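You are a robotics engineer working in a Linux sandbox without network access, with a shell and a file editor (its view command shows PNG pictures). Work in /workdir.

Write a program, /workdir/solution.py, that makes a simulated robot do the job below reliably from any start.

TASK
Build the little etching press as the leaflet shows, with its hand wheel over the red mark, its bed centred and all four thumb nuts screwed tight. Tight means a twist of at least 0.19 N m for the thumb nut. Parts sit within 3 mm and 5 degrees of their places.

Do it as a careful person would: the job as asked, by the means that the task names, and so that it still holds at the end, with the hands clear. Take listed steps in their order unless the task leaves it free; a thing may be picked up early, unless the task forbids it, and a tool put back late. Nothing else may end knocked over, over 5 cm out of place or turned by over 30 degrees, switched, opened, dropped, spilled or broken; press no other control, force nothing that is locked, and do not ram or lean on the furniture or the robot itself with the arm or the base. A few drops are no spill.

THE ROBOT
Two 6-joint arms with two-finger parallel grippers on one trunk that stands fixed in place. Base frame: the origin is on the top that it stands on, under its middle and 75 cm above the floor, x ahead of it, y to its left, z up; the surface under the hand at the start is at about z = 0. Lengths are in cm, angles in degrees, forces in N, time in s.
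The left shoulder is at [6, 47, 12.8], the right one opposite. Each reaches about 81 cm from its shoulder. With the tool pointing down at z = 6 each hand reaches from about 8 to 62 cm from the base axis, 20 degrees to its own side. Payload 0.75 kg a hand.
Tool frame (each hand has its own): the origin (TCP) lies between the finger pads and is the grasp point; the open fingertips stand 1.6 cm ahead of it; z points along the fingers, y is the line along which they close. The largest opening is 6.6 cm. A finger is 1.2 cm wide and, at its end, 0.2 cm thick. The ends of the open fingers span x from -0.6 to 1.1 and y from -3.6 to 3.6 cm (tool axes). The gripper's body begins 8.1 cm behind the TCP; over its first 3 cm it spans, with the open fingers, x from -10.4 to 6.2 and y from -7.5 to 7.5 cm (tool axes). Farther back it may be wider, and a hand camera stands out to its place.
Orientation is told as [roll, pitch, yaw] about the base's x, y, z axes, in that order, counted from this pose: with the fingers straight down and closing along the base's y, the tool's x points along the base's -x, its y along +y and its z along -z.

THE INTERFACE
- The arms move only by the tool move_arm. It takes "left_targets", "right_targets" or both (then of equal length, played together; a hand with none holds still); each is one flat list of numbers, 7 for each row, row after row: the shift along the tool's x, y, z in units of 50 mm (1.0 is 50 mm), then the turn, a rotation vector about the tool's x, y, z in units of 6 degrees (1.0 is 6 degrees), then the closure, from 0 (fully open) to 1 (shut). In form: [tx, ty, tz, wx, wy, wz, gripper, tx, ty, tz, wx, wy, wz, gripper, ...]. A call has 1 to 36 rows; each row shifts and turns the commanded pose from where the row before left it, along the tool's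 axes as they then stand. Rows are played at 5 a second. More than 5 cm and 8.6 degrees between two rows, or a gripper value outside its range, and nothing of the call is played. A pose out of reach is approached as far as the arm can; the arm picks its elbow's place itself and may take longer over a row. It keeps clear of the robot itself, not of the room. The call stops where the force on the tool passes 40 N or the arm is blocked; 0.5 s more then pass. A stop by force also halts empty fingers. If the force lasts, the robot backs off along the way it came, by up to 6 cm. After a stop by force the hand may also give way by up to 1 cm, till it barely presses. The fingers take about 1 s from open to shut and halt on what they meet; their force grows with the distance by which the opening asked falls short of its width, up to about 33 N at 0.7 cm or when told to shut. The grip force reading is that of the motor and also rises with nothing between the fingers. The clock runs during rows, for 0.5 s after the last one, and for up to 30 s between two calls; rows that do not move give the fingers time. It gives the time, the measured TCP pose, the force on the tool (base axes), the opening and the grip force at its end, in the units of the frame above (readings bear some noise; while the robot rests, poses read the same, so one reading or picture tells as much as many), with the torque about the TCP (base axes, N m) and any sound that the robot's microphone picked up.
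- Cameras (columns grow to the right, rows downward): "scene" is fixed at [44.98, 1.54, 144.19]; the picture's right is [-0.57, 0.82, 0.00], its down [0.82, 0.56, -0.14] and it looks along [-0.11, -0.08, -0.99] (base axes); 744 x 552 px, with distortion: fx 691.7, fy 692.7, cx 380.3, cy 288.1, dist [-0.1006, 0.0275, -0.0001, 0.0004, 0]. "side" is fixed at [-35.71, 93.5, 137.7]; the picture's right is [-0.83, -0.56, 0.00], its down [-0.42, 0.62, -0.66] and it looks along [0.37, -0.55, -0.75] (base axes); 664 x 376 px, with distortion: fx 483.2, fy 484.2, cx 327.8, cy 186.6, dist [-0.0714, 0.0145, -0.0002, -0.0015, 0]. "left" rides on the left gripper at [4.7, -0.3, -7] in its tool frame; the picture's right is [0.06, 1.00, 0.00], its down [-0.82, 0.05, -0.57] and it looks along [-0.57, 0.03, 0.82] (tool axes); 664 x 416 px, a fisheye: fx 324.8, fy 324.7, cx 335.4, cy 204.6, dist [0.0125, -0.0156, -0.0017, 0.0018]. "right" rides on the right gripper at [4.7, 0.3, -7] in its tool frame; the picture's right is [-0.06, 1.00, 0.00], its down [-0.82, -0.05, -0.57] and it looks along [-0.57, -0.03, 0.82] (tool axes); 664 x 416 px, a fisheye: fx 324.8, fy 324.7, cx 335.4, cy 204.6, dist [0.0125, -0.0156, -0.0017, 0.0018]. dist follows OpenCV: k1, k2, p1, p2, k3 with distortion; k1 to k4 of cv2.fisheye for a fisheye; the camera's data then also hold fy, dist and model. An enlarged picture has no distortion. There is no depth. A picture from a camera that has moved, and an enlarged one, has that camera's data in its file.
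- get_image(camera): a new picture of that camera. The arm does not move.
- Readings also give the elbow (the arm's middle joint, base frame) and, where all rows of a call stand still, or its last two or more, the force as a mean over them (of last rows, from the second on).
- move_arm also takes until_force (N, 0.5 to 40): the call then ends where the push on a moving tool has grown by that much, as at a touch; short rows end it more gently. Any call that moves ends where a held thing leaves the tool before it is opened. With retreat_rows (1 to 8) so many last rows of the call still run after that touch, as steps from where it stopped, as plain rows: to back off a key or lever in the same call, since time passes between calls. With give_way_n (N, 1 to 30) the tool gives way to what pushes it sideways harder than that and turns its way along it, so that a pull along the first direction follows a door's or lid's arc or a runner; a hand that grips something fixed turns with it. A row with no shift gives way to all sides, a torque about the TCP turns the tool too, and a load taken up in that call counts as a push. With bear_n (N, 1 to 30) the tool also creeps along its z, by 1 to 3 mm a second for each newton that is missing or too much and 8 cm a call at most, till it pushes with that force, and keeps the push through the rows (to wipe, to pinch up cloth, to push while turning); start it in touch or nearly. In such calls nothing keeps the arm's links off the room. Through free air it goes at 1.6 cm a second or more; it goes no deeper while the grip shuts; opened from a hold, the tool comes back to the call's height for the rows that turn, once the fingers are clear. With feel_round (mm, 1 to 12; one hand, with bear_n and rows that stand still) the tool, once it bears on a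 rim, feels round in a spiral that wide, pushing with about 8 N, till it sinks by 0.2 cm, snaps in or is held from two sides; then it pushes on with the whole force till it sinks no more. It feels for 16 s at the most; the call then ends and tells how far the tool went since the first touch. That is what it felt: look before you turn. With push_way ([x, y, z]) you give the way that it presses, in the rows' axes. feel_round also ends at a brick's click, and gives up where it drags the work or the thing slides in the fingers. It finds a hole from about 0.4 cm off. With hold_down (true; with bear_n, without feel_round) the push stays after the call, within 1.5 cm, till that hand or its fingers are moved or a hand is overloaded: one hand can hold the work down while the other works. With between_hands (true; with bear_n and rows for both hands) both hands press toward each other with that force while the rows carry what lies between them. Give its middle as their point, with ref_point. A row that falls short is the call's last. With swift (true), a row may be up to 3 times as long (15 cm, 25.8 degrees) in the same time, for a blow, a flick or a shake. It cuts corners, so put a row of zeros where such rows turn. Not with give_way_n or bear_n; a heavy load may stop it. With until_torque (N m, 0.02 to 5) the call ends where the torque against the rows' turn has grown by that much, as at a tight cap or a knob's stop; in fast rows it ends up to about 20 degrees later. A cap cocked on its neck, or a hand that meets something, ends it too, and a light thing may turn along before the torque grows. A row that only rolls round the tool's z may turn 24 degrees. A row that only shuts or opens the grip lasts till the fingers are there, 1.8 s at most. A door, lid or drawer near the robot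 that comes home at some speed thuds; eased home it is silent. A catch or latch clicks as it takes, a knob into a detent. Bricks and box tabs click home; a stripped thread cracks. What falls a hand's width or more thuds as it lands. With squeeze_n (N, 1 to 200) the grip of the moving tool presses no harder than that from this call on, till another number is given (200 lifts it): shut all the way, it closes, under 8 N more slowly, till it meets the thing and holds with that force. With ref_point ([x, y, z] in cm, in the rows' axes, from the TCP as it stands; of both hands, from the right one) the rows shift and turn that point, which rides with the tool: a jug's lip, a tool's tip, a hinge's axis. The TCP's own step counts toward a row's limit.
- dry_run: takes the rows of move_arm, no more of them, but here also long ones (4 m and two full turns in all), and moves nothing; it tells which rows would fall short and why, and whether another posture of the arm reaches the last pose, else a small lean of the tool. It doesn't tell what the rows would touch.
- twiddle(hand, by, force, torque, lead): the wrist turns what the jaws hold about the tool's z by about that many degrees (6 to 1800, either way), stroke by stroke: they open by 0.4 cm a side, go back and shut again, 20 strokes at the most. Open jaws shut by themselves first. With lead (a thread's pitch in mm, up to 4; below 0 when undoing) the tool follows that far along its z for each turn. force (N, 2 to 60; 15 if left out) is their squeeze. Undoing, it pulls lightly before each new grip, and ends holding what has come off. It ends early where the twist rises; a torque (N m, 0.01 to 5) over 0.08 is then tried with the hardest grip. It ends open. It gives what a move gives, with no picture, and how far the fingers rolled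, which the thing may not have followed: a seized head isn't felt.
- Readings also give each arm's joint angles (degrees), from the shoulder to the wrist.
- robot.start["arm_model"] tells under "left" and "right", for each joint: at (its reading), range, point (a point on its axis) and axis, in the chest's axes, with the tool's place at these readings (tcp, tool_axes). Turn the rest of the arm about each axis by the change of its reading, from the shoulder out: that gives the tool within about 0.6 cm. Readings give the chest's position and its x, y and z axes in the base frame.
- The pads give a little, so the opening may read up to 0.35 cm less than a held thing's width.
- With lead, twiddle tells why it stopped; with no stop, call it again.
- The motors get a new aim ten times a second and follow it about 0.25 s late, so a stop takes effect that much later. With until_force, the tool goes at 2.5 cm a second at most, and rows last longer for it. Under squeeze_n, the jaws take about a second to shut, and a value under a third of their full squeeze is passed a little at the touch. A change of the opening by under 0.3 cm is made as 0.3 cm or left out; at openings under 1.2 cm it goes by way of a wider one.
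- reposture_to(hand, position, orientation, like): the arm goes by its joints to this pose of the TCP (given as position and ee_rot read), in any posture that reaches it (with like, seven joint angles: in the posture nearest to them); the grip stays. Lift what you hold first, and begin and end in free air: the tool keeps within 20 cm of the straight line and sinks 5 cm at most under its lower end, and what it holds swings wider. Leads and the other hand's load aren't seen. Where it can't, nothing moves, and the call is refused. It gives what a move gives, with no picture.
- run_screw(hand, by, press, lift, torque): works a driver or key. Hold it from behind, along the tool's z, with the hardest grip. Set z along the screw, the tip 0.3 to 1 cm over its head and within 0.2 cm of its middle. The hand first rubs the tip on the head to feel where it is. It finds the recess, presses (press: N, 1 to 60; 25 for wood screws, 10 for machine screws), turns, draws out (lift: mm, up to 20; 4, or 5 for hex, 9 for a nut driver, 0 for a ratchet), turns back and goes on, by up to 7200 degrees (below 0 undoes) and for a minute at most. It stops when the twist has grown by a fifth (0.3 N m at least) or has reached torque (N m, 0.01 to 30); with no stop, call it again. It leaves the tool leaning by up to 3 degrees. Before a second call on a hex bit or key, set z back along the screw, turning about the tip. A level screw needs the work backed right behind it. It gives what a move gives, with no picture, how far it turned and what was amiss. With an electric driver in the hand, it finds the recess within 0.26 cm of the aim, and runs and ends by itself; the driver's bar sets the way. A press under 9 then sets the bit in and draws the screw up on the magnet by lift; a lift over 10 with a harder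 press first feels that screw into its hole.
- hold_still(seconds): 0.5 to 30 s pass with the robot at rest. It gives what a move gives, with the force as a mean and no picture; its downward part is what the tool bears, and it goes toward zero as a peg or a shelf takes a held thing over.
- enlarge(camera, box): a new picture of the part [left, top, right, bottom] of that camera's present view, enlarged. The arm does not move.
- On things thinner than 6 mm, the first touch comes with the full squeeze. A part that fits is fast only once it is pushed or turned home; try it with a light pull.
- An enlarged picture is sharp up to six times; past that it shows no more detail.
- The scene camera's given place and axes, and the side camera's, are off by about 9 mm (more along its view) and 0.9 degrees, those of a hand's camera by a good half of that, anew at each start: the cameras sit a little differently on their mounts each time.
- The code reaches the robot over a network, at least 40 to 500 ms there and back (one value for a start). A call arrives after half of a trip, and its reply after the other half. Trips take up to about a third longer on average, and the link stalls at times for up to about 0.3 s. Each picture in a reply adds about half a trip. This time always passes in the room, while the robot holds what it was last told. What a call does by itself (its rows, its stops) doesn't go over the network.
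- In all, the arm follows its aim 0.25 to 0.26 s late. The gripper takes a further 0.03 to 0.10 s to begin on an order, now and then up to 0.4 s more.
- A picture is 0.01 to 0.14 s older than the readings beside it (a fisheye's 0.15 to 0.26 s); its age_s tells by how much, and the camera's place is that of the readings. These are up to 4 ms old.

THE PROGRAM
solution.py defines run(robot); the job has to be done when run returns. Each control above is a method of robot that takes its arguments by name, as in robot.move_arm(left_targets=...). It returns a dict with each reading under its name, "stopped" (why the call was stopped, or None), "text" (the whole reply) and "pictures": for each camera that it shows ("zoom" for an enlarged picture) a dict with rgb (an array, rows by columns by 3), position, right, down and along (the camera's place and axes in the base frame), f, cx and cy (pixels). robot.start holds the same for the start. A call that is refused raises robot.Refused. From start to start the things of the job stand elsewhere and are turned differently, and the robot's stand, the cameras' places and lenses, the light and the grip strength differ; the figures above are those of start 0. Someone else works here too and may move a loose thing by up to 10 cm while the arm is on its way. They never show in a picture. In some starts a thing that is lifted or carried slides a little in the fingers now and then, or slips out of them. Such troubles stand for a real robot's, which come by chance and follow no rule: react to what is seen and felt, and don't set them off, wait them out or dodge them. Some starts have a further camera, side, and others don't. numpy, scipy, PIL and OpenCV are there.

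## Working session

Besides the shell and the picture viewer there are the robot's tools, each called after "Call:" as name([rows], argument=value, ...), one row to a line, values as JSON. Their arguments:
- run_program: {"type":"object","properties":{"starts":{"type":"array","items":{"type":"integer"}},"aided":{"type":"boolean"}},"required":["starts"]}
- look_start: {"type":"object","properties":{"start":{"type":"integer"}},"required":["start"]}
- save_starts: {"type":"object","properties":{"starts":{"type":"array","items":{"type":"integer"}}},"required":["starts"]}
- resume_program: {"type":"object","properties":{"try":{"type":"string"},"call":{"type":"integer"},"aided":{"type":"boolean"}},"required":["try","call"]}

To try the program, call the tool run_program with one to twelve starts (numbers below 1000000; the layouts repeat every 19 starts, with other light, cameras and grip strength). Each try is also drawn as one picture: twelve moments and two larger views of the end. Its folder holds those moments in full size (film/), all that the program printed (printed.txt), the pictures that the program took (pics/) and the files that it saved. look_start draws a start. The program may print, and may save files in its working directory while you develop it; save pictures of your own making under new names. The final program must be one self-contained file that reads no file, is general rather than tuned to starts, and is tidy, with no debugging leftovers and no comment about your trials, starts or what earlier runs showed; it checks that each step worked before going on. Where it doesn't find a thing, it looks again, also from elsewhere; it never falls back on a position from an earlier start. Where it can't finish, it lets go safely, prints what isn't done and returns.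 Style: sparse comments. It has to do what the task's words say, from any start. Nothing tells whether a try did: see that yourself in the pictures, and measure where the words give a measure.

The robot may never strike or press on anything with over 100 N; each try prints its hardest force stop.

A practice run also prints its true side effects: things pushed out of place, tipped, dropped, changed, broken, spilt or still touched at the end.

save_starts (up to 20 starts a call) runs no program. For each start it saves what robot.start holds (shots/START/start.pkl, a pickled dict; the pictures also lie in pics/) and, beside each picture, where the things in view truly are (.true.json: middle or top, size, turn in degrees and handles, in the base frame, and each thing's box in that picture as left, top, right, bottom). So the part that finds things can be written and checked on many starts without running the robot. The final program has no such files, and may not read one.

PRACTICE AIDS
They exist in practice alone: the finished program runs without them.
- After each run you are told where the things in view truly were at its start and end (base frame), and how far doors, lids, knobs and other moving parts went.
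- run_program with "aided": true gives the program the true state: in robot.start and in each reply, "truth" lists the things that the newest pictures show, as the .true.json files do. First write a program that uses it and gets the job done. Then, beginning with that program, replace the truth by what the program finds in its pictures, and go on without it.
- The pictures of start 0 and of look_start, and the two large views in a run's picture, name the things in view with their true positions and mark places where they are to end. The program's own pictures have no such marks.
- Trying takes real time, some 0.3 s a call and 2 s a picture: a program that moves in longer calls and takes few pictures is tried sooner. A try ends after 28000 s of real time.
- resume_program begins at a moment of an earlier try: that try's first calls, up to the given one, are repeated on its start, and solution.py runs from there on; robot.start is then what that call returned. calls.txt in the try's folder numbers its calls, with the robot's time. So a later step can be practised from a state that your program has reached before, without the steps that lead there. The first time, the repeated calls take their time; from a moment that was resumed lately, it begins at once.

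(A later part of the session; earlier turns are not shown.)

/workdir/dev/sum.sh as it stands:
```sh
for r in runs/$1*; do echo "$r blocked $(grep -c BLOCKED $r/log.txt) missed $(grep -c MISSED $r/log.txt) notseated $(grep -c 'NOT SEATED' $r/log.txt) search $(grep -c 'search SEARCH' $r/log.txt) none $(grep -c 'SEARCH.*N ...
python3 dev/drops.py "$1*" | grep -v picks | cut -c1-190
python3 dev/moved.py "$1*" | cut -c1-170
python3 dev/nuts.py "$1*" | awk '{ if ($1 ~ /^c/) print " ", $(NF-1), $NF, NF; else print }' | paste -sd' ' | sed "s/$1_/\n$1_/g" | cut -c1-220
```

```bash
cd /workdir && cat runs/02[0-9]*/log.txt | grep SOUND | sed 's/.*SOUND//' | sed 's/[0-9.]\+/N/g' | sort | uniq -c | sort -rn | head; cat runs/02[5-9]*/log.txt | grep " STOP " | sed 's/.*STOP //' | sed 's/[0-9.]\+/N/g' | cut -c1-140 | sort | uniq -c | sort -rn | head
```

```text
     44  thud
    120 move_arm stopped in row N (right hand): the torque grew by the amount asked; the commanded pose is now the measured one []
     36 move_arm stopped in row N (left hand): the torque grew by the amount asked; the commanded pose is now the measured one []
     13 move_arm stopped in row N (right hand): the held thing left the tool; the commanded pose is now the measured one []
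     13 move_arm stopped in row N (left hand): the held thing left the tool; the commanded pose is now the measured one []
      3 move_arm  [('right hand out of reach, approached as far as the arm can', "row N (row N: the arm would meet the robot's body; short by N cm a
```

Call:
run_program(starts=[193,194,197,198,200,204,205,206,208,191], aided=true)

```text
start 193: the program ran to its end; ended at 2237 s after 1440 calls; force stops 0; side effects: none; picture: runs/030_start193/film.png
truly, at the start (base frame, cm): bearing block middle [30.7, 24.5, 2.3], turned 32.0 degrees; bearing block middle [20.3, 21.1, 2.1], turned 43.0 degrees; bearing block middle [48.2, 15.0, 2.3], turned -27.0 degrees; bearing block middle [47.1, 28.8, 2.3], turned -23.0 degrees; lower press roller middle [37.8, 17.0, 2.6], turned -180.0 degrees; thin bed roller middle [35.8, 32.0, 2.0], turned -180.0 degrees; thin bed roller middle [41.8, 32.0, 2.0], turned -180.0 degrees; spacer sleeve middle [46.5, 1.2, 1.5], turned 90.0 degrees; spacer sleeve middle [47.8, -31.3, 1.5], turned -174.0 degrees; spacer sleeve middle [7.0, -32.0, 0.7], turned -85.0 degrees; spacer sleeve middle [20.7, -32.9, 0.7], turned -91.0 degrees; press bed middle [36.6, -15.2, 1.4], turned -94.0 degrees; top press roller middle [39.9, -31.6, 3.9], turned -180.0 degrees; bridge bar middle [27.6, 33.3, 1.3], turned 77.0 degrees; bridge bar middle [28.0, 41.9, 1.0], turned 157.0 degrees; thumb nut middle [33.8, -23.2, 1.7], turned -120.0 degrees
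truly, at the end (base frame, cm): bearing block middle [32.8, 3.5, 3.5], turned -90.0 degrees; bearing block middle [32.8, 3.5, 7.9], turned 90.0 degrees; bearing block middle [32.7, -6.5, 3.5], turned 90.0 degrees; bearing block middle [32.8, -6.6, 7.9], turned -90.0 degrees; lower press roller middle [32.7, -1.6, 4.3], turned 180.0 degrees; thin bed roller middle [40.3, -1.6, 5.0], turned -1.0 degrees; thin bed roller middle [25.3, -1.5, 5.0], turned 180.0 degrees; spacer sleeve middle [29.8, -6.5, 5.7], turned 166.0 degrees; spacer sleeve middle [35.8, 3.4, 5.7], turned -107.0 degrees; press bed middle [32.8, -1.6, 6.4], turned -90.0 degrees; top press roller middle [32.8, -3.0, 8.7], turned -180.0 degrees; bridge bar middle [32.8, -6.6, 9.9], turned 90.0 degrees; bridge bar middle [32.7, 3.5, 9.9], turned -91.0 degrees; thumb nut middle [29.8, -6.5, 11.2], turned 10.0 degrees; thumb nut middle [44.9, -55.0, 1.1], turned -162.0 degrees; thumb nut middle [29.8, 3.5, 11.2], turned 25.0 degrees
Not finished: no thumb nut was found that the fingers can take. Not in place: thumb nut. Nuts not tight: 1.

start 194: the program ran to its end; ended at 2097 s after 1234 calls; force stops 0; side effects: none; picture: runs/030_start194/film.png
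truly, at the start (base frame, cm): bearing block middle [26.2, 5.2, 2.3], turned 118.0 degrees; bearing block middle [49.4, 20.5, 2.3], turned -56.0 degrees; bearing block middle [43.8, 7.3, 2.3], turned -30.0 degrees; bearing block middle [18.0, 12.5, 1.5], turned 169.0 degrees; lower press roller middle [37.9, 12.0, 2.6], turned 180.0 degrees; thin bed roller middle [35.8, 27.0, 2.0], turned -180.0 degrees; thin bed roller middle [41.8, 27.0, 2.0], turned -180.0 degrees; spacer sleeve middle [18.9, -2.4, 0.7], turned -168.0 degrees; spacer sleeve middle [49.0, -25.2, 1.5], turned 157.0 degrees; spacer sleeve middle [18.3, -48.5, 0.7], turned 55.0 degrees; spacer sleeve middle [26.2, -54.5, 0.7], turned -40.0 degrees; press bed middle [20.8, -22.1, 1.3], turned 98.0 degrees; top press roller middle [39.9, -36.6, 3.9], turned -180.0 degrees; bridge bar middle [27.2, 24.9, 1.3], turned -115.0 degrees; bridge bar middle [29.4, 31.9, 1.3], turned 83.0 degrees; thumb nut middle [19.7, -7.2, 0.9], turned 180.0 degrees
truly, at the end (base frame, cm): bearing block middle [32.7, -11.6, 7.9], turned 90.0 degrees; bearing block middle [32.8, -1.5, 3.5], turned -90.0 degrees; bearing block middle [32.8, -1.5, 7.9], turned 89.0 degrees; bearing block middle [32.8, -11.5, 3.5], turned -89.0 degrees; lower press roller middle [32.8, -6.5, 4.3], turned -180.0 degrees; thin bed roller middle [25.3, -6.6, 5.0], turned 180.0 degrees; thin bed roller middle [40.3, -6.5, 5.0], turned -180.0 degrees; spacer sleeve middle [29.8, -1.5, 5.7], turned -23.0 degrees; spacer sleeve middle [29.8, -11.6, 5.7], turned -118.0 degrees; spacer sleeve middle [35.9, -1.6, 5.7], turned -117.0 degrees; spacer sleeve middle [35.8, -11.5, 5.7], turned -46.0 degrees; press bed middle [32.7, -6.5, 6.4],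 turned 90.0 degrees; top press roller middle [32.8, -8.1, 8.7], turned 180.0 degrees; bridge bar middle [32.7, -11.5, 9.9], turned -90.0 degrees; bridge bar middle [32.8, -1.6, 9.9], turned -91.0 degrees; thumb nut middle [35.8, -11.5, 11.2], turned 170.0 degrees

start 197: the program ran to its end; ended at 1658 s after 1188 calls; force stops 0; side effects: none; picture: runs/030_start197/film.png
truly, at the start (base frame, cm): bearing block middle [18.2, 25.7, 1.5], turned -18.0 degrees; bearing block middle [18.1, 4.8, 1.5], turned 165.0 degrees; bearing block middle [40.6, 42.3, 1.5], turned -83.0 degrees; bearing block middle [50.7, 27.8, 2.1], turned 41.0 degrees; lower press roller middle [37.9, 17.0, 2.6], turned 180.0 degrees; thin bed roller middle [35.8, 32.0, 2.0], turned 180.0 degrees; thin bed roller middle [41.8, 32.0, 2.0], turned 180.0 degrees; spacer sleeve middle [46.7, -18.1, 1.5], turned -37.0 degrees; spacer sleeve middle [48.3, -38.0, 1.5], turned -165.0 degrees; spacer sleeve middle [18.7, -39.7, 0.7], turned 57.0 degrees; spacer sleeve middle [17.2, -33.5, 0.7], turned 94.0 degrees; press bed middle [33.3, -16.3, 1.4], turned -90.0 degrees; top press roller middle [39.9, -31.6, 3.9], turned -180.0 degrees; bridge bar middle [27.3, 31.5, 1.3], turned -90.0 degrees; bridge bar middle [27.3, 36.5, 1.3], turned -90.0 degrees; thumb nut middle [30.3, -23.7, 1.7], turned -90.0 degrees
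truly, at the end (base frame, cm): bearing block middle [32.8, 3.5, 3.5], turned -90.0 degrees; bearing block middle [32.8, -6.6, 3.5], turned -90.0 degrees; bearing block middle [32.7, -6.6, 7.9], turned -90.0 degrees; bearing block middle [32.8, 3.5, 7.9], turned 89.0 degrees; lower press roller middle [32.8, -1.6, 4.3], turned -180.0 degrees; thin bed roller middle [40.3, -1.5, 5.0], turned 0.0 degrees; thin bed roller middle [25.3, -1.5, 5.0], turned 0.0 degrees; spacer sleeve middle [29.9, -6.5, 5.7], turned 44.0 degrees; spacer sleeve middle [29.8, 3.5, 5.7], turned 118.0 degrees; spacer sleeve middle [35.8, 3.4, 5.7], turned -49.0 degrees; spacer sleeve middle [35.8, -6.5, 5.7], turned -101.0 degrees; press bed middle [32.9, -1.5, 6.4], turned 90.0 degrees; top press roller middle [32.8, -3.2, 8.7], turned 180.0 degrees; bridge bar middle [32.7, -6.6, 9.9], turned -90.0 degrees; bridge bar middle [32.8, 3.5, 9.9], turned -91.0 degrees; thumb nut middle [29.8, -6.5, 11.2], turned 71.0 degrees

start 198: the program ran to its end; ended at 1922 s after 1397 calls; force stops 0; side effects: none; picture: runs/030_start198/film.png
truly, at the start (base frame, cm): bearing block middle [27.3, 6.5, 2.3], turned -90.0 degrees; bearing block middle [27.3, 11.5, 2.3], turned -90.0 degrees; bearing block middle [25.6, 15.5, 2.3], turned -88.0 degrees; bearing block middle [45.6, 16.3, 2.3], turned 174.0 degrees; lower press roller middle [37.9, 12.0, 2.6], turned -180.0 degrees; thin bed roller middle [35.8, 27.0, 2.0], turned -180.0 degrees; thin bed roller middle [41.8, 27.0, 2.0], turned -180.0 degrees; spacer sleeve middle [18.6, -8.5, 0.7], turned -165.0 degrees; spacer sleeve middle [18.6, -16.0, 0.7], turned 171.0 degrees; spacer sleeve middle [24.3, -46.3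, 1.5], turned -138.0 degrees; spacer sleeve middle [18.2, -50.0, 0.7], turned -130.0 degrees; press bed middle [40.8, -19.9, 1.4], turned -97.0 degrees; top press roller middle [39.9, -36.6, 3.9], turned -180.0 degrees; bridge bar middle [35.0, 37.1, 0.5], turned 90.0 degrees; bridge bar middle [27.0, 27.0, 1.3], turned -105.0 degrees; thumb nut middle [47.3, -10.0, 1.7], turned 160.0 degrees
truly, at the end (base frame, cm): bearing block middle [32.8, -11.6, 3.5], turned 90.0 degrees; bearing block middle [32.7, -11.6, 7.9], turned 90.0 degrees; bearing block middle [32.8, -1.5, 7.9], turned -91.0 degrees; bearing block middle [32.8, -1.5, 3.5], turned 90.0 degrees; lower press roller middle [32.8, -6.4, 4.3], turned -180.0 degrees; thin bed roller middle [40.3, -6.5, 5.0], turned 0.0 degrees; thin bed roller middle [25.3, -6.4, 5.0], turned 0.0 degrees; spacer sleeve middle [29.8, -11.5, 5.7], turned -58.0 degrees; spacer sleeve middle [29.8, -1.5, 5.7], turned 149.0 degrees; spacer sleeve middle [35.8, -1.6, 5.7], turned -56.0 degrees; spacer sleeve middle [35.7, -11.5, 5.7], turned 161.0 degrees; press bed middle [32.8, -6.4, 6.4], turned 90.0 degrees; top press roller middle [32.8, -8.0, 8.7], turned 180.0 degrees; bridge bar middle [32.8, -11.6, 9.9], turned 90.0 degrees; bridge bar middle [32.9, -1.5, 9.9], turned 89.0 degrees; thumb nut middle [35.8, -11.5, 11.2], turned -173.0 degrees

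start 200: the program ran to its end; ended at 1660 s after 1183 calls; force stops 0; side effects: none; picture: runs/030_start200/film.png
truly, at the start (base frame, cm): bearing block middle [18.0, 22.1, 1.5], turned 32.0 degrees; bearing block middle [45.0, 17.6, 2.3], turned -31.0 degrees; bearing block middle [46.6, -2.3, 2.3], turned 12.0 degrees; bearing block middle [29.3, 15.7, 2.3], turned 112.0 degrees; lower press roller middle [37.8, 17.0, 2.6], turned -180.0 degrees; thin bed roller middle [35.8, 32.0, 2.0], turned -180.0 degrees; thin bed roller middle [41.8, 32.0, 2.0], turned -180.0 degrees; spacer sleeve middle [18.2, -5.8, 0.7], turned 109.0 degrees; spacer sleeve middle [43.3, -16.8, 1.5], turned -58.0 degrees; spacer sleeve middle [11.4, -32.7, 0.7], turned -92.0 degrees; spacer sleeve middle [7.3, -33.9, 0.7], turned 118.0 degrees; press bed middle [29.6, -17.1, 1.4], turned -93.0 degrees; top press roller middle [39.9, -31.6, 3.9], turned -180.0 degrees; bridge bar middle [27.3, 31.5, 1.3], turned -90.0 degrees; bridge bar middle [31.6, 49.1, 0.5], turned 69.0 degrees; thumb nut middle [43.9, -45.4, 0.9], turned 99.0 degrees
truly, at the end (base frame, cm): bearing block middle [32.8, -6.6, 7.9], turned 90.0 degrees; bearing block middle [32.9, 3.5, 3.5], turned 90.0 degrees; bearing block middle [32.8, -6.5, 3.5], turned -90.0 degrees; bearing block middle [32.9, 3.5, 7.9], turned -91.0 degrees; lower press roller middle [32.9, -1.5, 4.3], turned 180.0 degrees; thin bed roller middle [40.3, -1.5, 5.0], turned 0.0 degrees; thin bed roller middle [25.3, -1.5, 5.0], turned 0.0 degrees; spacer sleeve middle [29.8, -6.5, 5.7], turned 1.0 degrees; spacer sleeve middle [29.8, 3.5, 5.7], turned -70.0 degrees; spacer sleeve middle [35.8, -6.6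, 5.7], turned 19.0 degrees; spacer sleeve middle [35.8, 3.4, 5.7], turned -145.0 degrees; press bed middle [32.9, -1.5, 6.4], turned -90.0 degrees; top press roller middle [32.9, -3.2, 8.7], turned 180.0 degrees; bridge bar middle [32.8, 3.5, 9.9], turned -91.0 degrees; bridge bar middle [32.8, -6.6, 9.9], turned 90.0 degrees; thumb nut middle [35.8, -6.5, 11.2], turned -98.0 degrees

start 204: the program ran to its end; ended at 1752 s after 1240 calls; force stops 0; side effects: none; picture: runs/030_start204/film.png
truly, at the start (base frame, cm): bearing block middle [47.4, 8.1, 2.3], turned -9.0 degrees; bearing block middle [27.3, 11.5, 2.3], turned -90.0 degrees; bearing block middle [27.3, 16.5, 2.3], turned -90.0 degrees; bearing block middle [18.6, 16.5, 1.5], turned 4.0 degrees; lower press roller middle [37.9, 12.0, 2.6], turned 180.0 degrees; thin bed roller middle [35.8, 27.0, 2.0], turned 180.0 degrees; thin bed roller middle [41.8, 27.0, 2.0], turned 180.0 degrees; spacer sleeve middle [18.2, -18.5, 0.7], turned -14.0 degrees; spacer sleeve middle [20.2, -30.5, 0.7], turned 47.0 degrees; spacer sleeve middle [25.4, -47.0, 1.5], turned -126.0 degrees; spacer sleeve middle [18.9, -43.6, 0.7], turned 103.0 degrees; press bed middle [36.4, -22.0, 1.4], turned -103.0 degrees; top press roller middle [39.9, -36.6, 3.9], turned -180.0 degrees; bridge bar middle [27.3, 26.5, 1.3], turned -90.0 degrees; bridge bar middle [29.3, 36.7, 1.0], turned 144.0 degrees; thumb nut middle [45.9, -39.1, 1.7], turned -160.0 degrees
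truly, at the end (base frame, cm): bearing block middle [32.8, -1.5, 7.9], turned 90.0 degrees; bearing block middle [32.8, -11.5, 7.9], turned -90.0 degrees; bearing block middle [32.7, -1.5, 3.5], turned -90.0 degrees; bearing block middle [32.7, -11.6, 3.5], turned -90.0 degrees; lower press roller middle [32.7, -6.8, 4.3], turned 180.0 degrees; thin bed roller middle [40.3, -6.5, 5.0], turned 0.0 degrees; thin bed roller middle [25.3, -6.6, 5.0], turned 180.0 degrees; spacer sleeve middle [29.7, -11.6, 5.7], turned -159.0 degrees; spacer sleeve middle [35.8, -11.5, 5.7], turned -13.0 degrees; spacer sleeve middle [29.8, -1.5, 5.7], turned 160.0 degrees; spacer sleeve middle [35.8, -1.5, 5.7], turned -2.0 degrees; press bed middle [32.9, -6.5, 6.4], turned -90.0 degrees; top press roller middle [32.8, -8.1, 8.7], turned 180.0 degrees; bridge bar middle [32.8, -11.6, 9.9], turned 90.0 degrees; bridge bar middle [32.8, -1.6, 9.9], turned -91.0 degrees; thumb nut middle [29.8, -1.5, 11.2], turned 175.0 degrees

start 205: the program ran to its end; ended at 1770 s after 1213 calls; force stops 0; side effects: none; picture: runs/030_start205/film.png
truly, at the start (base frame, cm): bearing block middle [42.3, 15.7, 2.3], turned -94.0 degrees; bearing block middle [13.8, 6.3, 1.5], turned -9.0 degrees; bearing block middle [22.3, 21.5, 2.3], turned -90.0 degrees; bearing block middle [40.9, 27.9, 2.3], turned -12.0 degrees; lower press roller middle [32.9, 17.0, 2.6], turned 180.0 degrees; thin bed roller middle [30.8, 32.0, 2.0], turned 180.0 degrees; thin bed roller middle [36.8, 32.0, 2.0], turned 180.0 degrees; spacer sleeve middle [41.8, -30.8, 1.5], turned 93.0 degrees; spacer sleeve middle [40.4, -8.2, 1.5], turned -177.0 degrees; spacer sleeve middle [19.9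, -49.7, 0.7], turned 52.0 degrees; spacer sleeve middle [13.8, -34.7, 0.7], turned 135.0 degrees; press bed middle [28.3, -16.3, 1.4], turned -90.0 degrees; top press roller middle [34.9, -31.6, 3.9], turned -180.0 degrees; bridge bar middle [22.3, 29.3, 1.3], turned 179.0 degrees; bridge bar middle [26.8, 40.8, 1.1], turned -167.0 degrees; thumb nut middle [42.7, -35.0, 1.7], turned -49.0 degrees
truly, at the end (base frame, cm): bearing block middle [27.8, -6.6, 7.9], turned 90.0 degrees; bearing block middle [27.8, -6.6, 3.5], turned 90.0 degrees; bearing block middle [27.8, 3.5, 3.5], turned 90.0 degrees; bearing block middle [27.8, 3.5, 7.9], turned 89.0 degrees; lower press roller middle [27.8, -1.5, 4.3], turned 180.0 degrees; thin bed roller middle [20.3, -1.4, 5.0], turned 0.0 degrees; thin bed roller middle [35.3, -1.6, 5.0], turned 180.0 degrees; spacer sleeve middle [24.8, -6.5, 5.7], turned -164.0 degrees; spacer sleeve middle [24.8, 3.5, 5.7], turned 68.0 degrees; spacer sleeve middle [30.8, -6.5, 5.7], turned 54.0 degrees; spacer sleeve middle [30.9, 3.5, 5.7], turned -23.0 degrees; press bed middle [27.9, -1.5, 6.4], turned 90.0 degrees; top press roller middle [27.8, -3.1, 8.7], turned -180.0 degrees; bridge bar middle [27.9, 3.5, 9.9], turned 90.0 degrees; bridge bar middle [27.7, -6.6, 9.9], turned 90.0 degrees; thumb nut middle [24.8, 3.5, 11.2], turned -64.0 degrees

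start 206: the program ran to its end; ended at 1990 s after 1196 calls; force stops 0; side effects: none; picture: runs/030_start206/film.png
truly, at the start (base frame, cm): bearing block middle [33.0, 12.1, 2.3], turned -9.0 degrees; bearing block middle [45.6, 20.2, 2.3], turned -172.0 degrees; bearing block middle [25.2, 14.7, 2.3], turned -51.0 degrees; bearing block middle [27.3, 21.5, 2.3], turned -90.0 degrees; lower press roller middle [37.9, 12.0, 2.6], turned -180.0 degrees; thin bed roller middle [35.8, 27.0, 2.0], turned -180.0 degrees; thin bed roller middle [41.8, 27.0, 2.0], turned -180.0 degrees; spacer sleeve middle [45.9, -10.1, 1.5], turned -48.0 degrees; spacer sleeve middle [18.1, -19.5, 0.7], turned -59.0 degrees; spacer sleeve middle [17.9, -40.0, 0.7], turned 146.0 degrees; spacer sleeve middle [20.9, -51.7, 0.7], turned -104.0 degrees; press bed middle [33.3, -21.3, 1.4], turned -90.0 degrees; top press roller middle [39.9, -36.6, 3.9], turned -180.0 degrees; bridge bar middle [27.3, 26.5, 1.3], turned -90.0 degrees; bridge bar middle [35.2, 44.3, 0.5], turned 4.0 degrees; thumb nut middle [32.9, -29.5, 1.7], turned -30.0 degrees
truly, at the end (base frame, cm): bearing block middle [32.8, -11.5, 7.9], turned -90.0 degrees; bearing block middle [32.8, -11.5, 3.5], turned -90.0 degrees; bearing block middle [32.9, -1.4, 3.5], turned 90.0 degrees; bearing block middle [32.8, -1.4, 7.9], turned -91.0 degrees; lower press roller middle [32.8, -6.5, 4.3], turned 180.0 degrees; thin bed roller middle [25.3, -6.5, 5.0], turned 0.0 degrees; thin bed roller middle [40.3, -6.4, 5.0], turned 0.0 degrees; spacer sleeve middle [29.8, -1.4, 5.7], turned 66.0 degrees; spacer sleeve middle [29.8, -11.5, 5.7], turned -56.0 degrees; spacer sleeve middle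 [35.8, -1.5, 5.7], turned 24.0 degrees; spacer sleeve middle [35.9, -11.5, 5.7], turned 106.0 degrees; press bed middle [32.9, -6.5, 6.4], turned 90.0 degrees; top press roller middle [32.8, -8.2, 8.7], turned -180.0 degrees; bridge bar middle [32.9, -1.5, 9.9], turned 90.0 degrees; bridge bar middle [32.8, -11.5, 9.9], turned -90.0 degrees; thumb nut middle [35.8, -11.4, 11.2], turned 115.0 degrees

start 208: the program ran to its end; ended at 1786 s after 1229 calls; force stops 0; side effects: none; picture: runs/030_start208/film.png
truly, at the start (base frame, cm): bearing block middle [50.9, 28.4, 2.1], turned -128.0 degrees; bearing block middle [27.3, 11.5, 2.3], turned -90.0 degrees; bearing block middle [44.1, 17.7, 2.3], turned 180.0 degrees; bearing block middle [26.1, 17.8, 2.3], turned -131.0 degrees; lower press roller middle [37.8, 12.0, 2.6], turned -180.0 degrees; thin bed roller middle [35.8, 27.0, 2.0], turned -180.0 degrees; thin bed roller middle [41.8, 27.0, 2.0], turned -180.0 degrees; spacer sleeve middle [49.2, -15.9, 1.5], turned -52.0 degrees; spacer sleeve middle [18.4, -22.7, 0.7], turned 97.0 degrees; spacer sleeve middle [16.4, -38.8, 0.7], turned 141.0 degrees; spacer sleeve middle [19.7, -48.9, 0.7], turned 2.0 degrees; press bed middle [33.3, -21.3, 1.4], turned -90.0 degrees; top press roller middle [39.9, -36.6, 3.9], turned -180.0 degrees; bridge bar middle [27.3, 26.5, 1.3], turned -90.0 degrees; bridge bar middle [34.8, 37.9, 0.9], turned -25.0 degrees; thumb nut middle [47.3, -28.7, 1.7], turned 30.0 degrees
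truly, at the end (base frame, cm): bearing block middle [32.8, -1.5, 3.5], turned -90.0 degrees; bearing block middle [32.8, -1.5, 7.9], turned -90.0 degrees; bearing block middle [32.9, -11.5, 7.9], turned -90.0 degrees; bearing block middle [32.8, -11.5, 3.5], turned 90.0 degrees; lower press roller middle [32.8, -6.5, 4.3], turned 180.0 degrees; thin bed roller middle [40.3, -6.4, 5.0], turned 0.0 degrees; thin bed roller middle [25.3, -6.7, 5.0], turned 0.0 degrees; spacer sleeve middle [29.8, -1.5, 5.7], turned 34.0 degrees; spacer sleeve middle [29.8, -11.5, 5.7], turned 152.0 degrees; spacer sleeve middle [35.9, -1.5, 5.7], turned -43.0 degrees; press bed middle [32.7, -6.5, 6.4], turned -90.0 degrees; top press roller middle [32.9, -8.1, 8.7], turned -180.0 degrees; bridge bar middle [32.8, -11.6, 9.9], turned 90.0 degrees; bridge bar middle [32.8, -1.6, 9.9], turned -90.0 degrees; thumb nut middle [35.8, -11.5, 11.2], turned -150.0 degrees; thumb nut middle [35.8, -1.5, 11.2], turned -6.0 degrees

start 191: the program ran to its end; ended at 1918 s after 1341 calls; force stops 0; side effects: none; picture: runs/030_start191/film.png
truly, at the start (base frame, cm): bearing block middle [45.4, 6.0, 2.3], turned 76.0 degrees; bearing block middle [47.7, 21.2, 2.3], turned 179.0 degrees; bearing block middle [18.6, 7.9, 0.9], turned -64.0 degrees; bearing block middle [19.9, 18.1, 2.1], turned 102.0 degrees; lower press roller middle [37.9, 12.0, 2.6], turned 180.0 degrees; thin bed roller middle [35.8, 27.0, 2.0], turned 180.0 degrees; thin bed roller middle [41.8, 27.0, 2.0], turned 180.0 degrees; spacer sleeve middle [49.0, -39.9, 1.5], turned 97.0 degrees; spacer sleeve middle [18.2, -8.9, 0.7], turned 162.0 degrees; spacer sleeve middle [25.1, -40.6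, 1.5], turned 11.0 degrees; spacer sleeve middle [18.3, -42.3, 0.7], turned -27.0 degrees; press bed middle [33.3, -21.3, 1.4], turned -90.0 degrees; top press roller middle [39.9, -36.6, 3.9], turned -180.0 degrees; bridge bar middle [27.8, 39.2, 0.5], turned -9.0 degrees; bridge bar middle [27.3, 31.5, 1.3], turned -90.0 degrees; thumb nut middle [48.9, -20.5, 1.7], turned 36.0 degrees
truly, at the end (base frame, cm): bearing block middle [32.8, -11.5, 7.9], turned 90.0 degrees; bearing block middle [32.8, -11.5, 3.5], turned 90.0 degrees; bearing block middle [32.8, -1.4, 7.9], turned -90.0 degrees; bearing block middle [32.8, -1.5, 3.5], turned -89.0 degrees; lower press roller middle [32.8, -6.4, 4.3], turned 180.0 degrees; thin bed roller middle [25.3, -6.4, 5.0], turned 0.0 degrees; thin bed roller middle [40.3, -6.7, 5.0], turned 0.0 degrees; spacer sleeve middle [35.8, -11.5, 5.7], turned 77.0 degrees; spacer sleeve middle [29.8, -11.4, 5.7], turned 57.0 degrees; spacer sleeve middle [29.9, -1.5, 5.7], turned -156.0 degrees; spacer sleeve middle [35.8, -1.4, 5.7], turned -133.0 degrees; press bed middle [32.9, -6.5, 6.4], turned 90.0 degrees; top press roller middle [32.8, -8.1, 8.7], turned -180.0 degrees; bridge bar middle [32.9, -1.5, 9.9], turned -90.0 degrees; bridge bar middle [32.8, -11.5, 9.9], turned 90.0 degrees; thumb nut middle [29.8, -11.5, 11.2], turned -156.0 degrees
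```

```bash
cd /workdir; sed -n 150,218p src/20_shapes.py | cut -c1-175; grep -n "check_seat ->" runs/030_start204/log.txt | cut -c1-140 | head -8; bash dev/sum.sh 030
```

```text
        self.name, self.count, self.shape, self.cradle = name, count, shape, cradle
        self.small = norm(shape.hull).max() < 2
        self.cradled = cradle and Kind(name, count, Shape().include(shape).include(cradle), [O], turns)
        self.rests = [rot(v) for v in rests]
        self.turns = np.array([frame(R=R) for R in turns])
        self.grasps, self.ends = grasps_of(grips), grasps_of(ends)

    def lying(self, rest, x, y, floor, yaw):
        return frame((x, y, floor - (self.shape.hull @ rest[2]).min()), rot(Z * yaw) @ rest)

    def yaws(self, rest, step):
        """The turns on the table that give different poses."""
        same = [heading(R[:, 0]) % 360 for R in rest @ self.turns[:, :3, :3] @ rest.T if R[2, 2] > 0.999]
        return np.arange(0, min([a for a in same if a > 1] + [360]) - 1, step)


O = np.zeros(3)
HALF = [rot(Z * a) for a in (0, 180)]
ROUND = [rot(Z * a) for a in range(0, 360, 15)]
BASE = Kind("base", 1, base_shape(), [O], HALF[:1])
MARK = Kind("red mark", 1, Shape().box((-2, -0.5, 0), (2, 0.5, 0.1), "red"), [O], HALF)
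BLOCK = Kind("bearing block", 4, block_shape(), [O, 90 * X, 90 * Y], HALF,
             [(Y, 1.8, O, 0.8), (Z, 3.0, 1.75 * X, 0.6), (Z, 3.0, -1.75 * X, 0.6)], [(Y, 1.8, 2.8 * X, 0.6), (Z, 3.0, 3.3 * X, 0.4)])
BAR = Kind("bridge bar", 2, bar_shape(), [O, 90 * X, 90 * Y], HALF + [R @ rot(180 * X) for R in HALF],
           [(Y, 1.8, O, 0.38), (Y, 1.8, 1.6 * X, 0.38), (Y, 1.8, -1.6 * X, 0.38), (Z, 1.0, O, 0.6)], [(Y, 1.8, 3.3 * X, 0.38), (Z, 1.0, 2 * X, 0.6)])
BED = Kind("bed", 1, bed_shape(), [O], HALF, [(Y, 5.8, O, 0.3)], [(Y, 5.8, 3.5 * X, 0.3)])
SLEEVE = Kind("sleeve", 4, sleeve_shape(), [O, 90 * Y], ROUND + [R @ rot(180 * Y) for R in ROUND], [(Y, 1.55, O, 0.55)], [(Y, 1.55, O, 0.25)])
NUT = Kind("thumb nut", 4, nut_shape(), [O, 90 * Y, 180 * Y], ROUND, [(Y, 2.4, 0.3 * Z, 0.8)])
LOWER = Kind("lower roller", 1, roller_shape(1.5, 4, 0.6, 6, "steel"), [O], HALF,
             [(X, 3.0, O, 0.7)], [(X, 3.0, y * Y, 0.45) for y in (1.5, 3)], cradle_shape(0.65, 5, 1.8))
THIN = Kind("thin roller", 2, roller_shape(0.79, 2.85, 0.3, 3.87, "gold"), [O], HALF,
            [(X, 1.6, O, 0.55)], [(X, 1.6, y * Y, 0.45) for y in (1.2, 2.3)], cradle_shape(0.35, 3.4, 1.2))
TOP = Kind("top roller", 1, roller_shape(1.5, 4, 0.6, 6, "steel", True), [-6 * X], HALF[:1],
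           [(X, 3.0, -Y, 0.8)], [(X, 3.0, y * Y, 0.5) for y in (-3.2, 1.5)], cradle_shape(0.65, 5, 3.1))
NOTCH = notch_shape()
KINDS = (TOP, BED, BLOCK, BAR, THIN, NUT, LOWER, SLEEVE)


class Thing:
    """A part, where it was last seen."""

    def __init__(self, kind, T, cradled=False):
        self.kind, self.shape, self.T, self.cradled = kind, kind.shape, T, cradled
        self.seated, self.misses = False, 0


class Seat:
    """A part's place in the base's frame, and how far above it the part first meets the press.

    A seated part is usually within play of that place; one that is seen within slack of it (shifts and turns) can be nowhere else."""

    def __init__(self, kind, x, y, z, entry=None, play=0.05, slack=(0.24, 0.24, 0.24, 3.5, 3.5, 3.5)):
        self.kind, self.T, self.threaded, self.play, self.slack = kind, frame((x, y, z)), entry is None, play, slack
        self.thing, self.tight = None, False
        over_posts = POST_TOP - z - kind.shape.hull[:, 2].min()
        self.entry, self.lift = over_posts if entry is None else entry, over_posts + 1.4


def leaflet():
    posts, in_slots = list(itertools.product((-3, 3), (-5, 5))), (0.3, 0.8, 0.8, 7, 180, 3)
    return [*(Seat(BLOCK, 0, y, 1.5) for y in (-5, 5)),
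            Seat(LOWER, 0, 0, 2.3, 2.2, 0.03, in_slots),
            *(Seat(THIN, x, 0, 3.0, 1.8, slack=in_slots) for x in (-7.5, 7.5)),
            *(Seat(SLEEVE, x, y, 3.7, slack=(0.3, 0.3, 0.45, 8, 8, 180)) for x, y in posts),
            Seat(BED, 0, 0, 4.4, 0.25, (0.3, 0.06, 0.05), (1.0, 0.3, 0.22, 2.5, 1.5, 2)),
            *(Seat(BLOCK, 0, y, 5.9) for y in (-5, 5)),
            Seat(TOP, 0, 0, 6.7, 2.2, 0.03, in_slots),
            *(Seat(BAR, 0, y, 7.9) for y in (-5, 5)),
            *(Seat(NUT, x, y, NUT_SEAT + 0.8, play=(0.05, 0.05, 0.2), slack=(0.24, 0.24, 0.5, 6, 6, 180)) for x, y in posts)]
105:   253 c154   check_seat -> SEATED [ 0. -0.  0.] TRUE [-0.2 -0.1  0. ] t0
157:   302 c190   check_seat -> SEATED [0. 0. 0.] TRUE [-0.1  0.1  0. ] t0
228:   370 c244   check_seat -> SEATED [0. 0. 0.] TRUE [-0.1 -0.2  0. ] t90
264:   405 c270   check_seat -> SEATED [0. 0. 0.] TRUE [-0.1  0.1  0. ] t90
324:   474 c315   check_seat -> SEATED [-0.  0.  0.] TRUE [-0.  0.  0.] t90
365:   515 c342   check_seat -> SEATED [0. 0. 0.] TRUE [-0.1 -0.1  0. ] t0
406:   551 c370   check_seat -> SEATED [ 0. -0.  0.] TRUE [0. 0. 0.] t0
475:   622 c419   check_seat -> SEATED [0. 0. 0.] TRUE [-0. -0.  0.] t0
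runs/030_start191 blocked 0 missed 0 notseated 3 search 1 none 0 doubt 0 rebase 2 ease 1 aside 0 gain [1.01 1. 1. ] gain [1.02 1. 1.02] 
runs/030_start193 blocked 0 missed 0 notseated 0 search 2 none 1 doubt 13 rebase 2 ease 0 aside 0 gain [1.11 1.03 1. ] gain [1. 1.02 1. ] 
runs/030_start194 blocked 0 missed 1 notseated 0 search 4 none 0 doubt 0 rebase 2 ease 0 aside 0 gain [1.11 1.05 1. ] gain [1.14 1.06 1. ] 
runs/030_start197 blocked 0 missed 0 notseated 0 search 0 none 0 doubt 0 rebase 2 ease 0 aside 0 gain [1. 1.09 1.18] gain [1. 1.04 1.09] 
runs/030_start198 blocked 1 missed 0 notseated 0 search 3 none 0 doubt 0 rebase 2 ease 0 aside 0 gain [1. 1.04 1.05] gain [1. 1. 1.] 
runs/030_start200 blocked 1 missed 0 notseated 0 search 1 none 0 doubt 0 rebase 2 ease 0 aside 0 gain [1. 1.06 1.1 ] gain [1. 1.01 1.02] 
runs/030_start204 blocked 1 missed 1 notseated 0 search 1 none 0 doubt 0 rebase 2 ease 0 aside 0 gain [1.03 1.04 1. ] gain [1.02 1.04 1. ] 
runs/030_start205 blocked 0 missed 0 notseated 0 search 1 none 0 doubt 2 rebase 2 ease 0 aside 0 gain [1.01 1. 1. ] gain [1. 1.06 1.14] 
runs/030_start206 blocked 0 missed 0 notseated 0 search 1 none 0 doubt 0 rebase 2 ease 0 aside 0 gain [1.15 1.1 1. ] gain [1.11 1.09 1. ] 
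runs/030_start208 blocked 1 missed 0 notseated 1 search 2 none 0 doubt 0 rebase 2 ease 1 aside 0 gain [1.1 1.04 1. ] gain [1. 1.02 1.03] 
   1048s c649 pick#19 thumb nut right (36.2,-48.3,0.9) l0 e112  +13s row 8 go thud -> search SEARCH  [ 37.92 -44.45 0. ] ; find  next 0.00 | 0.31 [ 45.03 -54.33 1.26] yaw101 tilt90.0
   885s c498 pick#15 bearing block left (42.1,8.2,2.3) l9 e49 r0.0 +15s row 4 go  -> search SEARCH  [42.77 8.83 0. ] ; find  next 0.33 | 0.81 [42.87 8.56 2.28] yaw62 tilt0.0
   1063s c605 pick#19 bridge bar right (12.1,-0.0,0.5) l0 e69 r0 +10s row 6 glide  -> search SEARCH  [12.12 0. 0. ] ; find  next 0.31 | 0.69 [12.42 0. 0.49] yaw-1 tilt0.0
   1101s c627 pick#20 bridge bar right (12.4,0.1,0.5) l9 e68 r0. +12s row 6 glide  -> search SEARCH  [13.38 0.16 0. ] ; find  next 0.46 | 0.69 [8.01 2.92 0.48] yaw23 tilt0.0 | 0.36
   420s c278 pick#7 thin roller left (36.3,26.9,2.0) l0 e98 r0. +8s row 6 glide  -> search SEARCH  [36.52 26.84 0. ] ; find  next 0.00 | 0.65 [36.17 26.86 2. ] yaw-0 tilt0.0
   816s c561 pick#16 bearing block right (14.2,-0.0,1.5) l0 e68 r0 +13s row 7 go thud -> search SEARCH  [22.4 -3.46 0. ] ; find  next 0.52 | 0.70 [14.33 -0.32 1.49] yaw1 tilt0.0
   963s c658 pick#21 bridge bar left (29.1,37.2,1.0) l5 e127 r0 +8s row 6 glide  -> search SEARCH  [28.88 37.27 0. ] ; find  next 0.30 | 0.83 [27.17 37.29 0.95] yaw68 tilt6.7
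   594s c391 pick#10 bed right (27.9,-16.6,1.4) l0 e95 r +9s row 4 go  -> search SEARCH  [ 28.07 -14.22 0. ] ; find  next 0.47 | 0.70 [ 27.81 -16.88 1.38] yaw-2 tilt0.0
   1014s c584 pick#18 bridge bar right (14.1,0.0,0.4) l2 e71 r0. +13s row 5 go thud -> search SEARCH  [17.46 -1.04 0. ] ; find  next 0.37 | 0.79 [14.23 0.9 0.49] yaw144 tilt0.0 | 0.2
   967s c630 pick#20 bridge bar left (34.8,38.0,0.8) l3 e113 r0 +10s row 5 go  -> search SEARCH  [36.59 34.5 0. ] ; find  next 0.23 | 0.76 [35.67 27.47 1.29] yaw170 tilt0.0
030_start191 228 bearing block [12.  -2.8  1.5] [12.  -2.8  1.5] SEARCH note bearing block STRAY [ 9.4 -12.1 1.5] t0
030_start194 657 sleeve [ 25.5 -53.8   0.6] [ 25.5 -53.8   0.6] SEARCH note sleeve STRAY [ 30.6 -50.1 0.7] t0
030_start198 608 sleeve [ 24.6 -46.4   1.5] [ 22.7 -46.6   1.6]  
030_start198 656 sleeve [ 22.7 -46.6   1.6] [ 22.7 -46.6   1.6] SEARCH note sleeve STRAY [ 29.8 -41.9 1.5] t0
030_start200 432 sleeve [ 43.  -17.1   1.5] [ 43.  -17.2   1.5] SEARCH note sleeve STRAY [ 46.5 -26.1 1.5] t0
030_start208 500 sleeve [ 18.5 -22.6   0.7] [ 18.5 -22.6   0.7] SEARCH note sleeve STRAY [ 19.7 -13.6 0.7] t0

030_start191   t0.43 h-0.02 29   t0.42 h-0.01 28   t0.44 h-0.00 25   t0.41 h-0.01 25 
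030_start193   t0.39 h-0.03 40   t0.38 h-0.00 28   t0.38 h0.02 26 
030_start194   t0.39 h-0.03 32   t0.38 h-0.02 25   t0.46 h0.01 25   t0.41 h-0.04 26 
030_start197   t0.38 h-0.02 27   t0.47 h-0.03 28   t0.39 h-0.00 26   t0.41 h-0.03 25 
030_start198   t0.39 h-0.02 34   t0.41 h-0.00 32   t0.44 h0.02 34   t0.45 h-0.03 33 
030_start200   t0.40 h-0.02 27   t0.45 h-0.03 28   t0.45 h-0.00 26   t0.41 h-0.03 25 
030_start204   t0.41 h-0.03 27   t0.38 h-0.03 27   t0.44 h-0.04 28   t0.42 h-0.02 25 
030_start205   t0.43 h-0.03 26   t0.39 h-0.03 27   t0.41 h-0.00 35   t0.40 h-0.02 26 
030_start206   t0.40 h-0.03 25   t0.43 h-0.03 27   t0.39 h-0.02 26   t0.45 h-0.03 32 
030_start208   t0.39 h-0.02 26   t0.40 h-0.04 27   t0.39 h-0.03 24   t0.39 h-0.01 27
```

```bash
cd /workdir && F='fill =|pick |insert |MISSED|NOT SEATED|SEARCH|FOUND|RAISED|put_down|recognise ->|ASIDE|EASE|find |plan inf|note|SOUND'; grep -n -E "$F" runs/030_start193/log.txt | grep -v "pick -> ok" | tail -62 | cut -c1-175; grep "find thumb" runs/030_start193/log.txt | head -1 | cut -c1-250
```

```text
785:  1052 c653   search SEARCH thumb nut [ 37.92 -44.45   0.  ]
787:  1061 c660    note thumb nut 
788:  1061 c660    find thumb nut  next 0.00 | 0.31 [ 45.03 -54.33   1.26] yaw101 tilt90.0
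789:  1061 c660    find thumb nut FALLEN next 0.00
806:  1081 c679    recognise -> False DOUBTFUL [ 45.03 -54.33   1.26] yaw101 tilt90.0
808:  1091 c684    recognise -> False DOUBTFUL [ 45.03 -54.33   1.26] yaw101 tilt90.0
810:  1138 c712    note thumb nut 
811:  1138 c712    find thumb nut  next 0.00 | 0.37 [ 45.32 -54.06   1.25] yaw3 tilt90.0
812:  1138 c712    find thumb nut FALLEN next 0.00
817:  1156 c719    recognise -> False DOUBTFUL [ 45.32 -54.06   1.25] yaw3 tilt90.0
819:  1164 c724    recognise -> False DOUBTFUL [ 45.32 -54.06   1.25] yaw3 tilt90.0
821:  1214 c753    note thumb nut 
822:  1214 c753    find thumb nut  next 0.00
823:  1214 c753    find thumb nut FALLEN next 0.05 | 0.41 [23.18 -0.4   3.25] yaw95 tilt90.0
826:  1226 c759    recognise -> False DOUBTFUL [23.18 -0.4   3.25] yaw95 tilt90.0
828:  1231 c764    recognise -> False DOUBTFUL [23.18 -0.4   3.25] yaw95 tilt90.0
830:  1277 c792    note thumb nut 
831:  1277 c792    find thumb nut  next 0.00
832:  1277 c792    find thumb nut FALLEN next 0.48
834:  1328 c822    note thumb nut 
835:  1328 c822    find thumb nut  next 0.00
836:  1328 c822    find thumb nut FALLEN next 0.08
837:  1328 c822   search -> FOUND False
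840:  1342 c828   recognise -> True [ 33.46 -22.4    1.65] yaw1 tilt0.0 TRUE [-0.4 -0.1  0. ] t0
842:  1342 c828   pick right (33.5,-22.4,1.7) l0 e97 r0.00 o4.0
857:  1359 c839   insert right (29.2,-5.8,12.1) l1 e61 r0.10 o3.3
865:  1367 c844   insert -> in
1002:  1548 c984  fill ======== thumb nut [-3.    5.   10.05] cpu159 MB363
1005:  1558 c989   recognise -> True [ 27.41 -44.7    0.86] yaw4 tilt0.0
1007:  1558 c989   pick right (27.4,-44.7,0.9) l0 e128 r0.00 o4.0
1018:  1574 c998   put_down right (14.0,0.0,0.8) l1 e69 r0.00 o3.3
1029:  1593 c1009   recognise -> True [13.96 -0.05  0.88] yaw-0 tilt0.0
1031:  1593 c1009   pick left (14.0,-0.0,0.9) l0 e69 r0.00 o4.0
1045:  1606 c1019   insert left (29.0,4.2,12.1) l0 e54 r0.10 o3.3
1052:  1612 c1023   insert -> in
1168:  1775 c1143  fill ======== thumb nut [ 3.   -5.   10.05] cpu166 MB363
1171:  1783 c1149   recognise -> True [ 27.26 -34.55   1.68] yaw-3 tilt0.0
1173:  1783 c1149   pick right (27.3,-34.5,1.7) l0 e122 r0.00 o4.0
1187:  1801 c1159   insert right (35.2,-5.7,12.1) l0 e49 r0.10 o3.3
1194:  1807 c1163   insert -> in
1310:  1971 c1283  fill ======== thumb nut [ 3.    5.   10.05] cpu171 MB363
1311:  1971 c1283   search SEARCH thumb nut None
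1313:  2016 c1312    note thumb nut 
1314:  2016 c1312    find thumb nut  next 0.00 | 0.41 [ 45.17 -54.03   0.84] yaw-4 tilt0.0
1315:  2016 c1312    find thumb nut FALLEN next 0.02
1322:  2030 c1321    recognise -> False DOUBTFUL [ 45.17 -54.03   0.84] yaw-4 tilt0.0
1326:  2046 c1329    recognise -> False DOUBTFUL [ 45.17 -54.03   0.84] yaw-4 tilt0.0
1328:  2097 c1358    note thumb nut 
1329:  2097 c1358    find thumb nut  next 0.03
1330:  2097 c1358    find thumb nut FALLEN next 0.17
1332:  2141 c1387    note thumb nut 
1333:  2141 c1387    find thumb nut  next 0.00 | 0.36 [ 45.23 -54.     1.24] yaw-1 tilt90.0
1334:  2141 c1387    find thumb nut FALLEN next 0.03
1337:  2151 c1392    recognise -> False DOUBTFUL [ 45.23 -54.     1.24] yaw-1 tilt90.0
1339:  2164 c1398    recognise -> False DOUBTFUL [ 45.23 -54.     1.24] yaw-1 tilt90.0
1341:  2207 c1427    note thumb nut 
1342:  2207 c1427    find thumb nut  next 0.00
1343:  2207 c1427    find thumb nut FALLEN next 0.32 | 0.40 [23.09 -0.48  3.25] yaw-94 tilt90.0
1346:  2220 c1433    recognise -> False DOUBTFUL [23.09 -0.48  3.25] yaw-94 tilt90.0
1348:  2229 c1438    recognise -> False DOUBTFUL [23.09 -0.48  3.25] yaw-94 tilt90.0
1349:  2229 c1438   search -> FOUND False
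1350:  2229 c1438   fill RAISED Unfinished('no thumb nut was found that the fingers can take')
   168 c103  find thumb nut  next 0.00 | 0.74 [ 33.44 -22.41   1.64] yaw-0 tilt0.0 | 0.71 [ 36.17 -48.33   0.83] yaw2 tilt0.0 | 0.69 [ 27.21 -34.49   1.64] yaw-3 tilt0.0 | 0.69 [ 27.38 -44.69   0.83] yaw-1 tilt0.0
```

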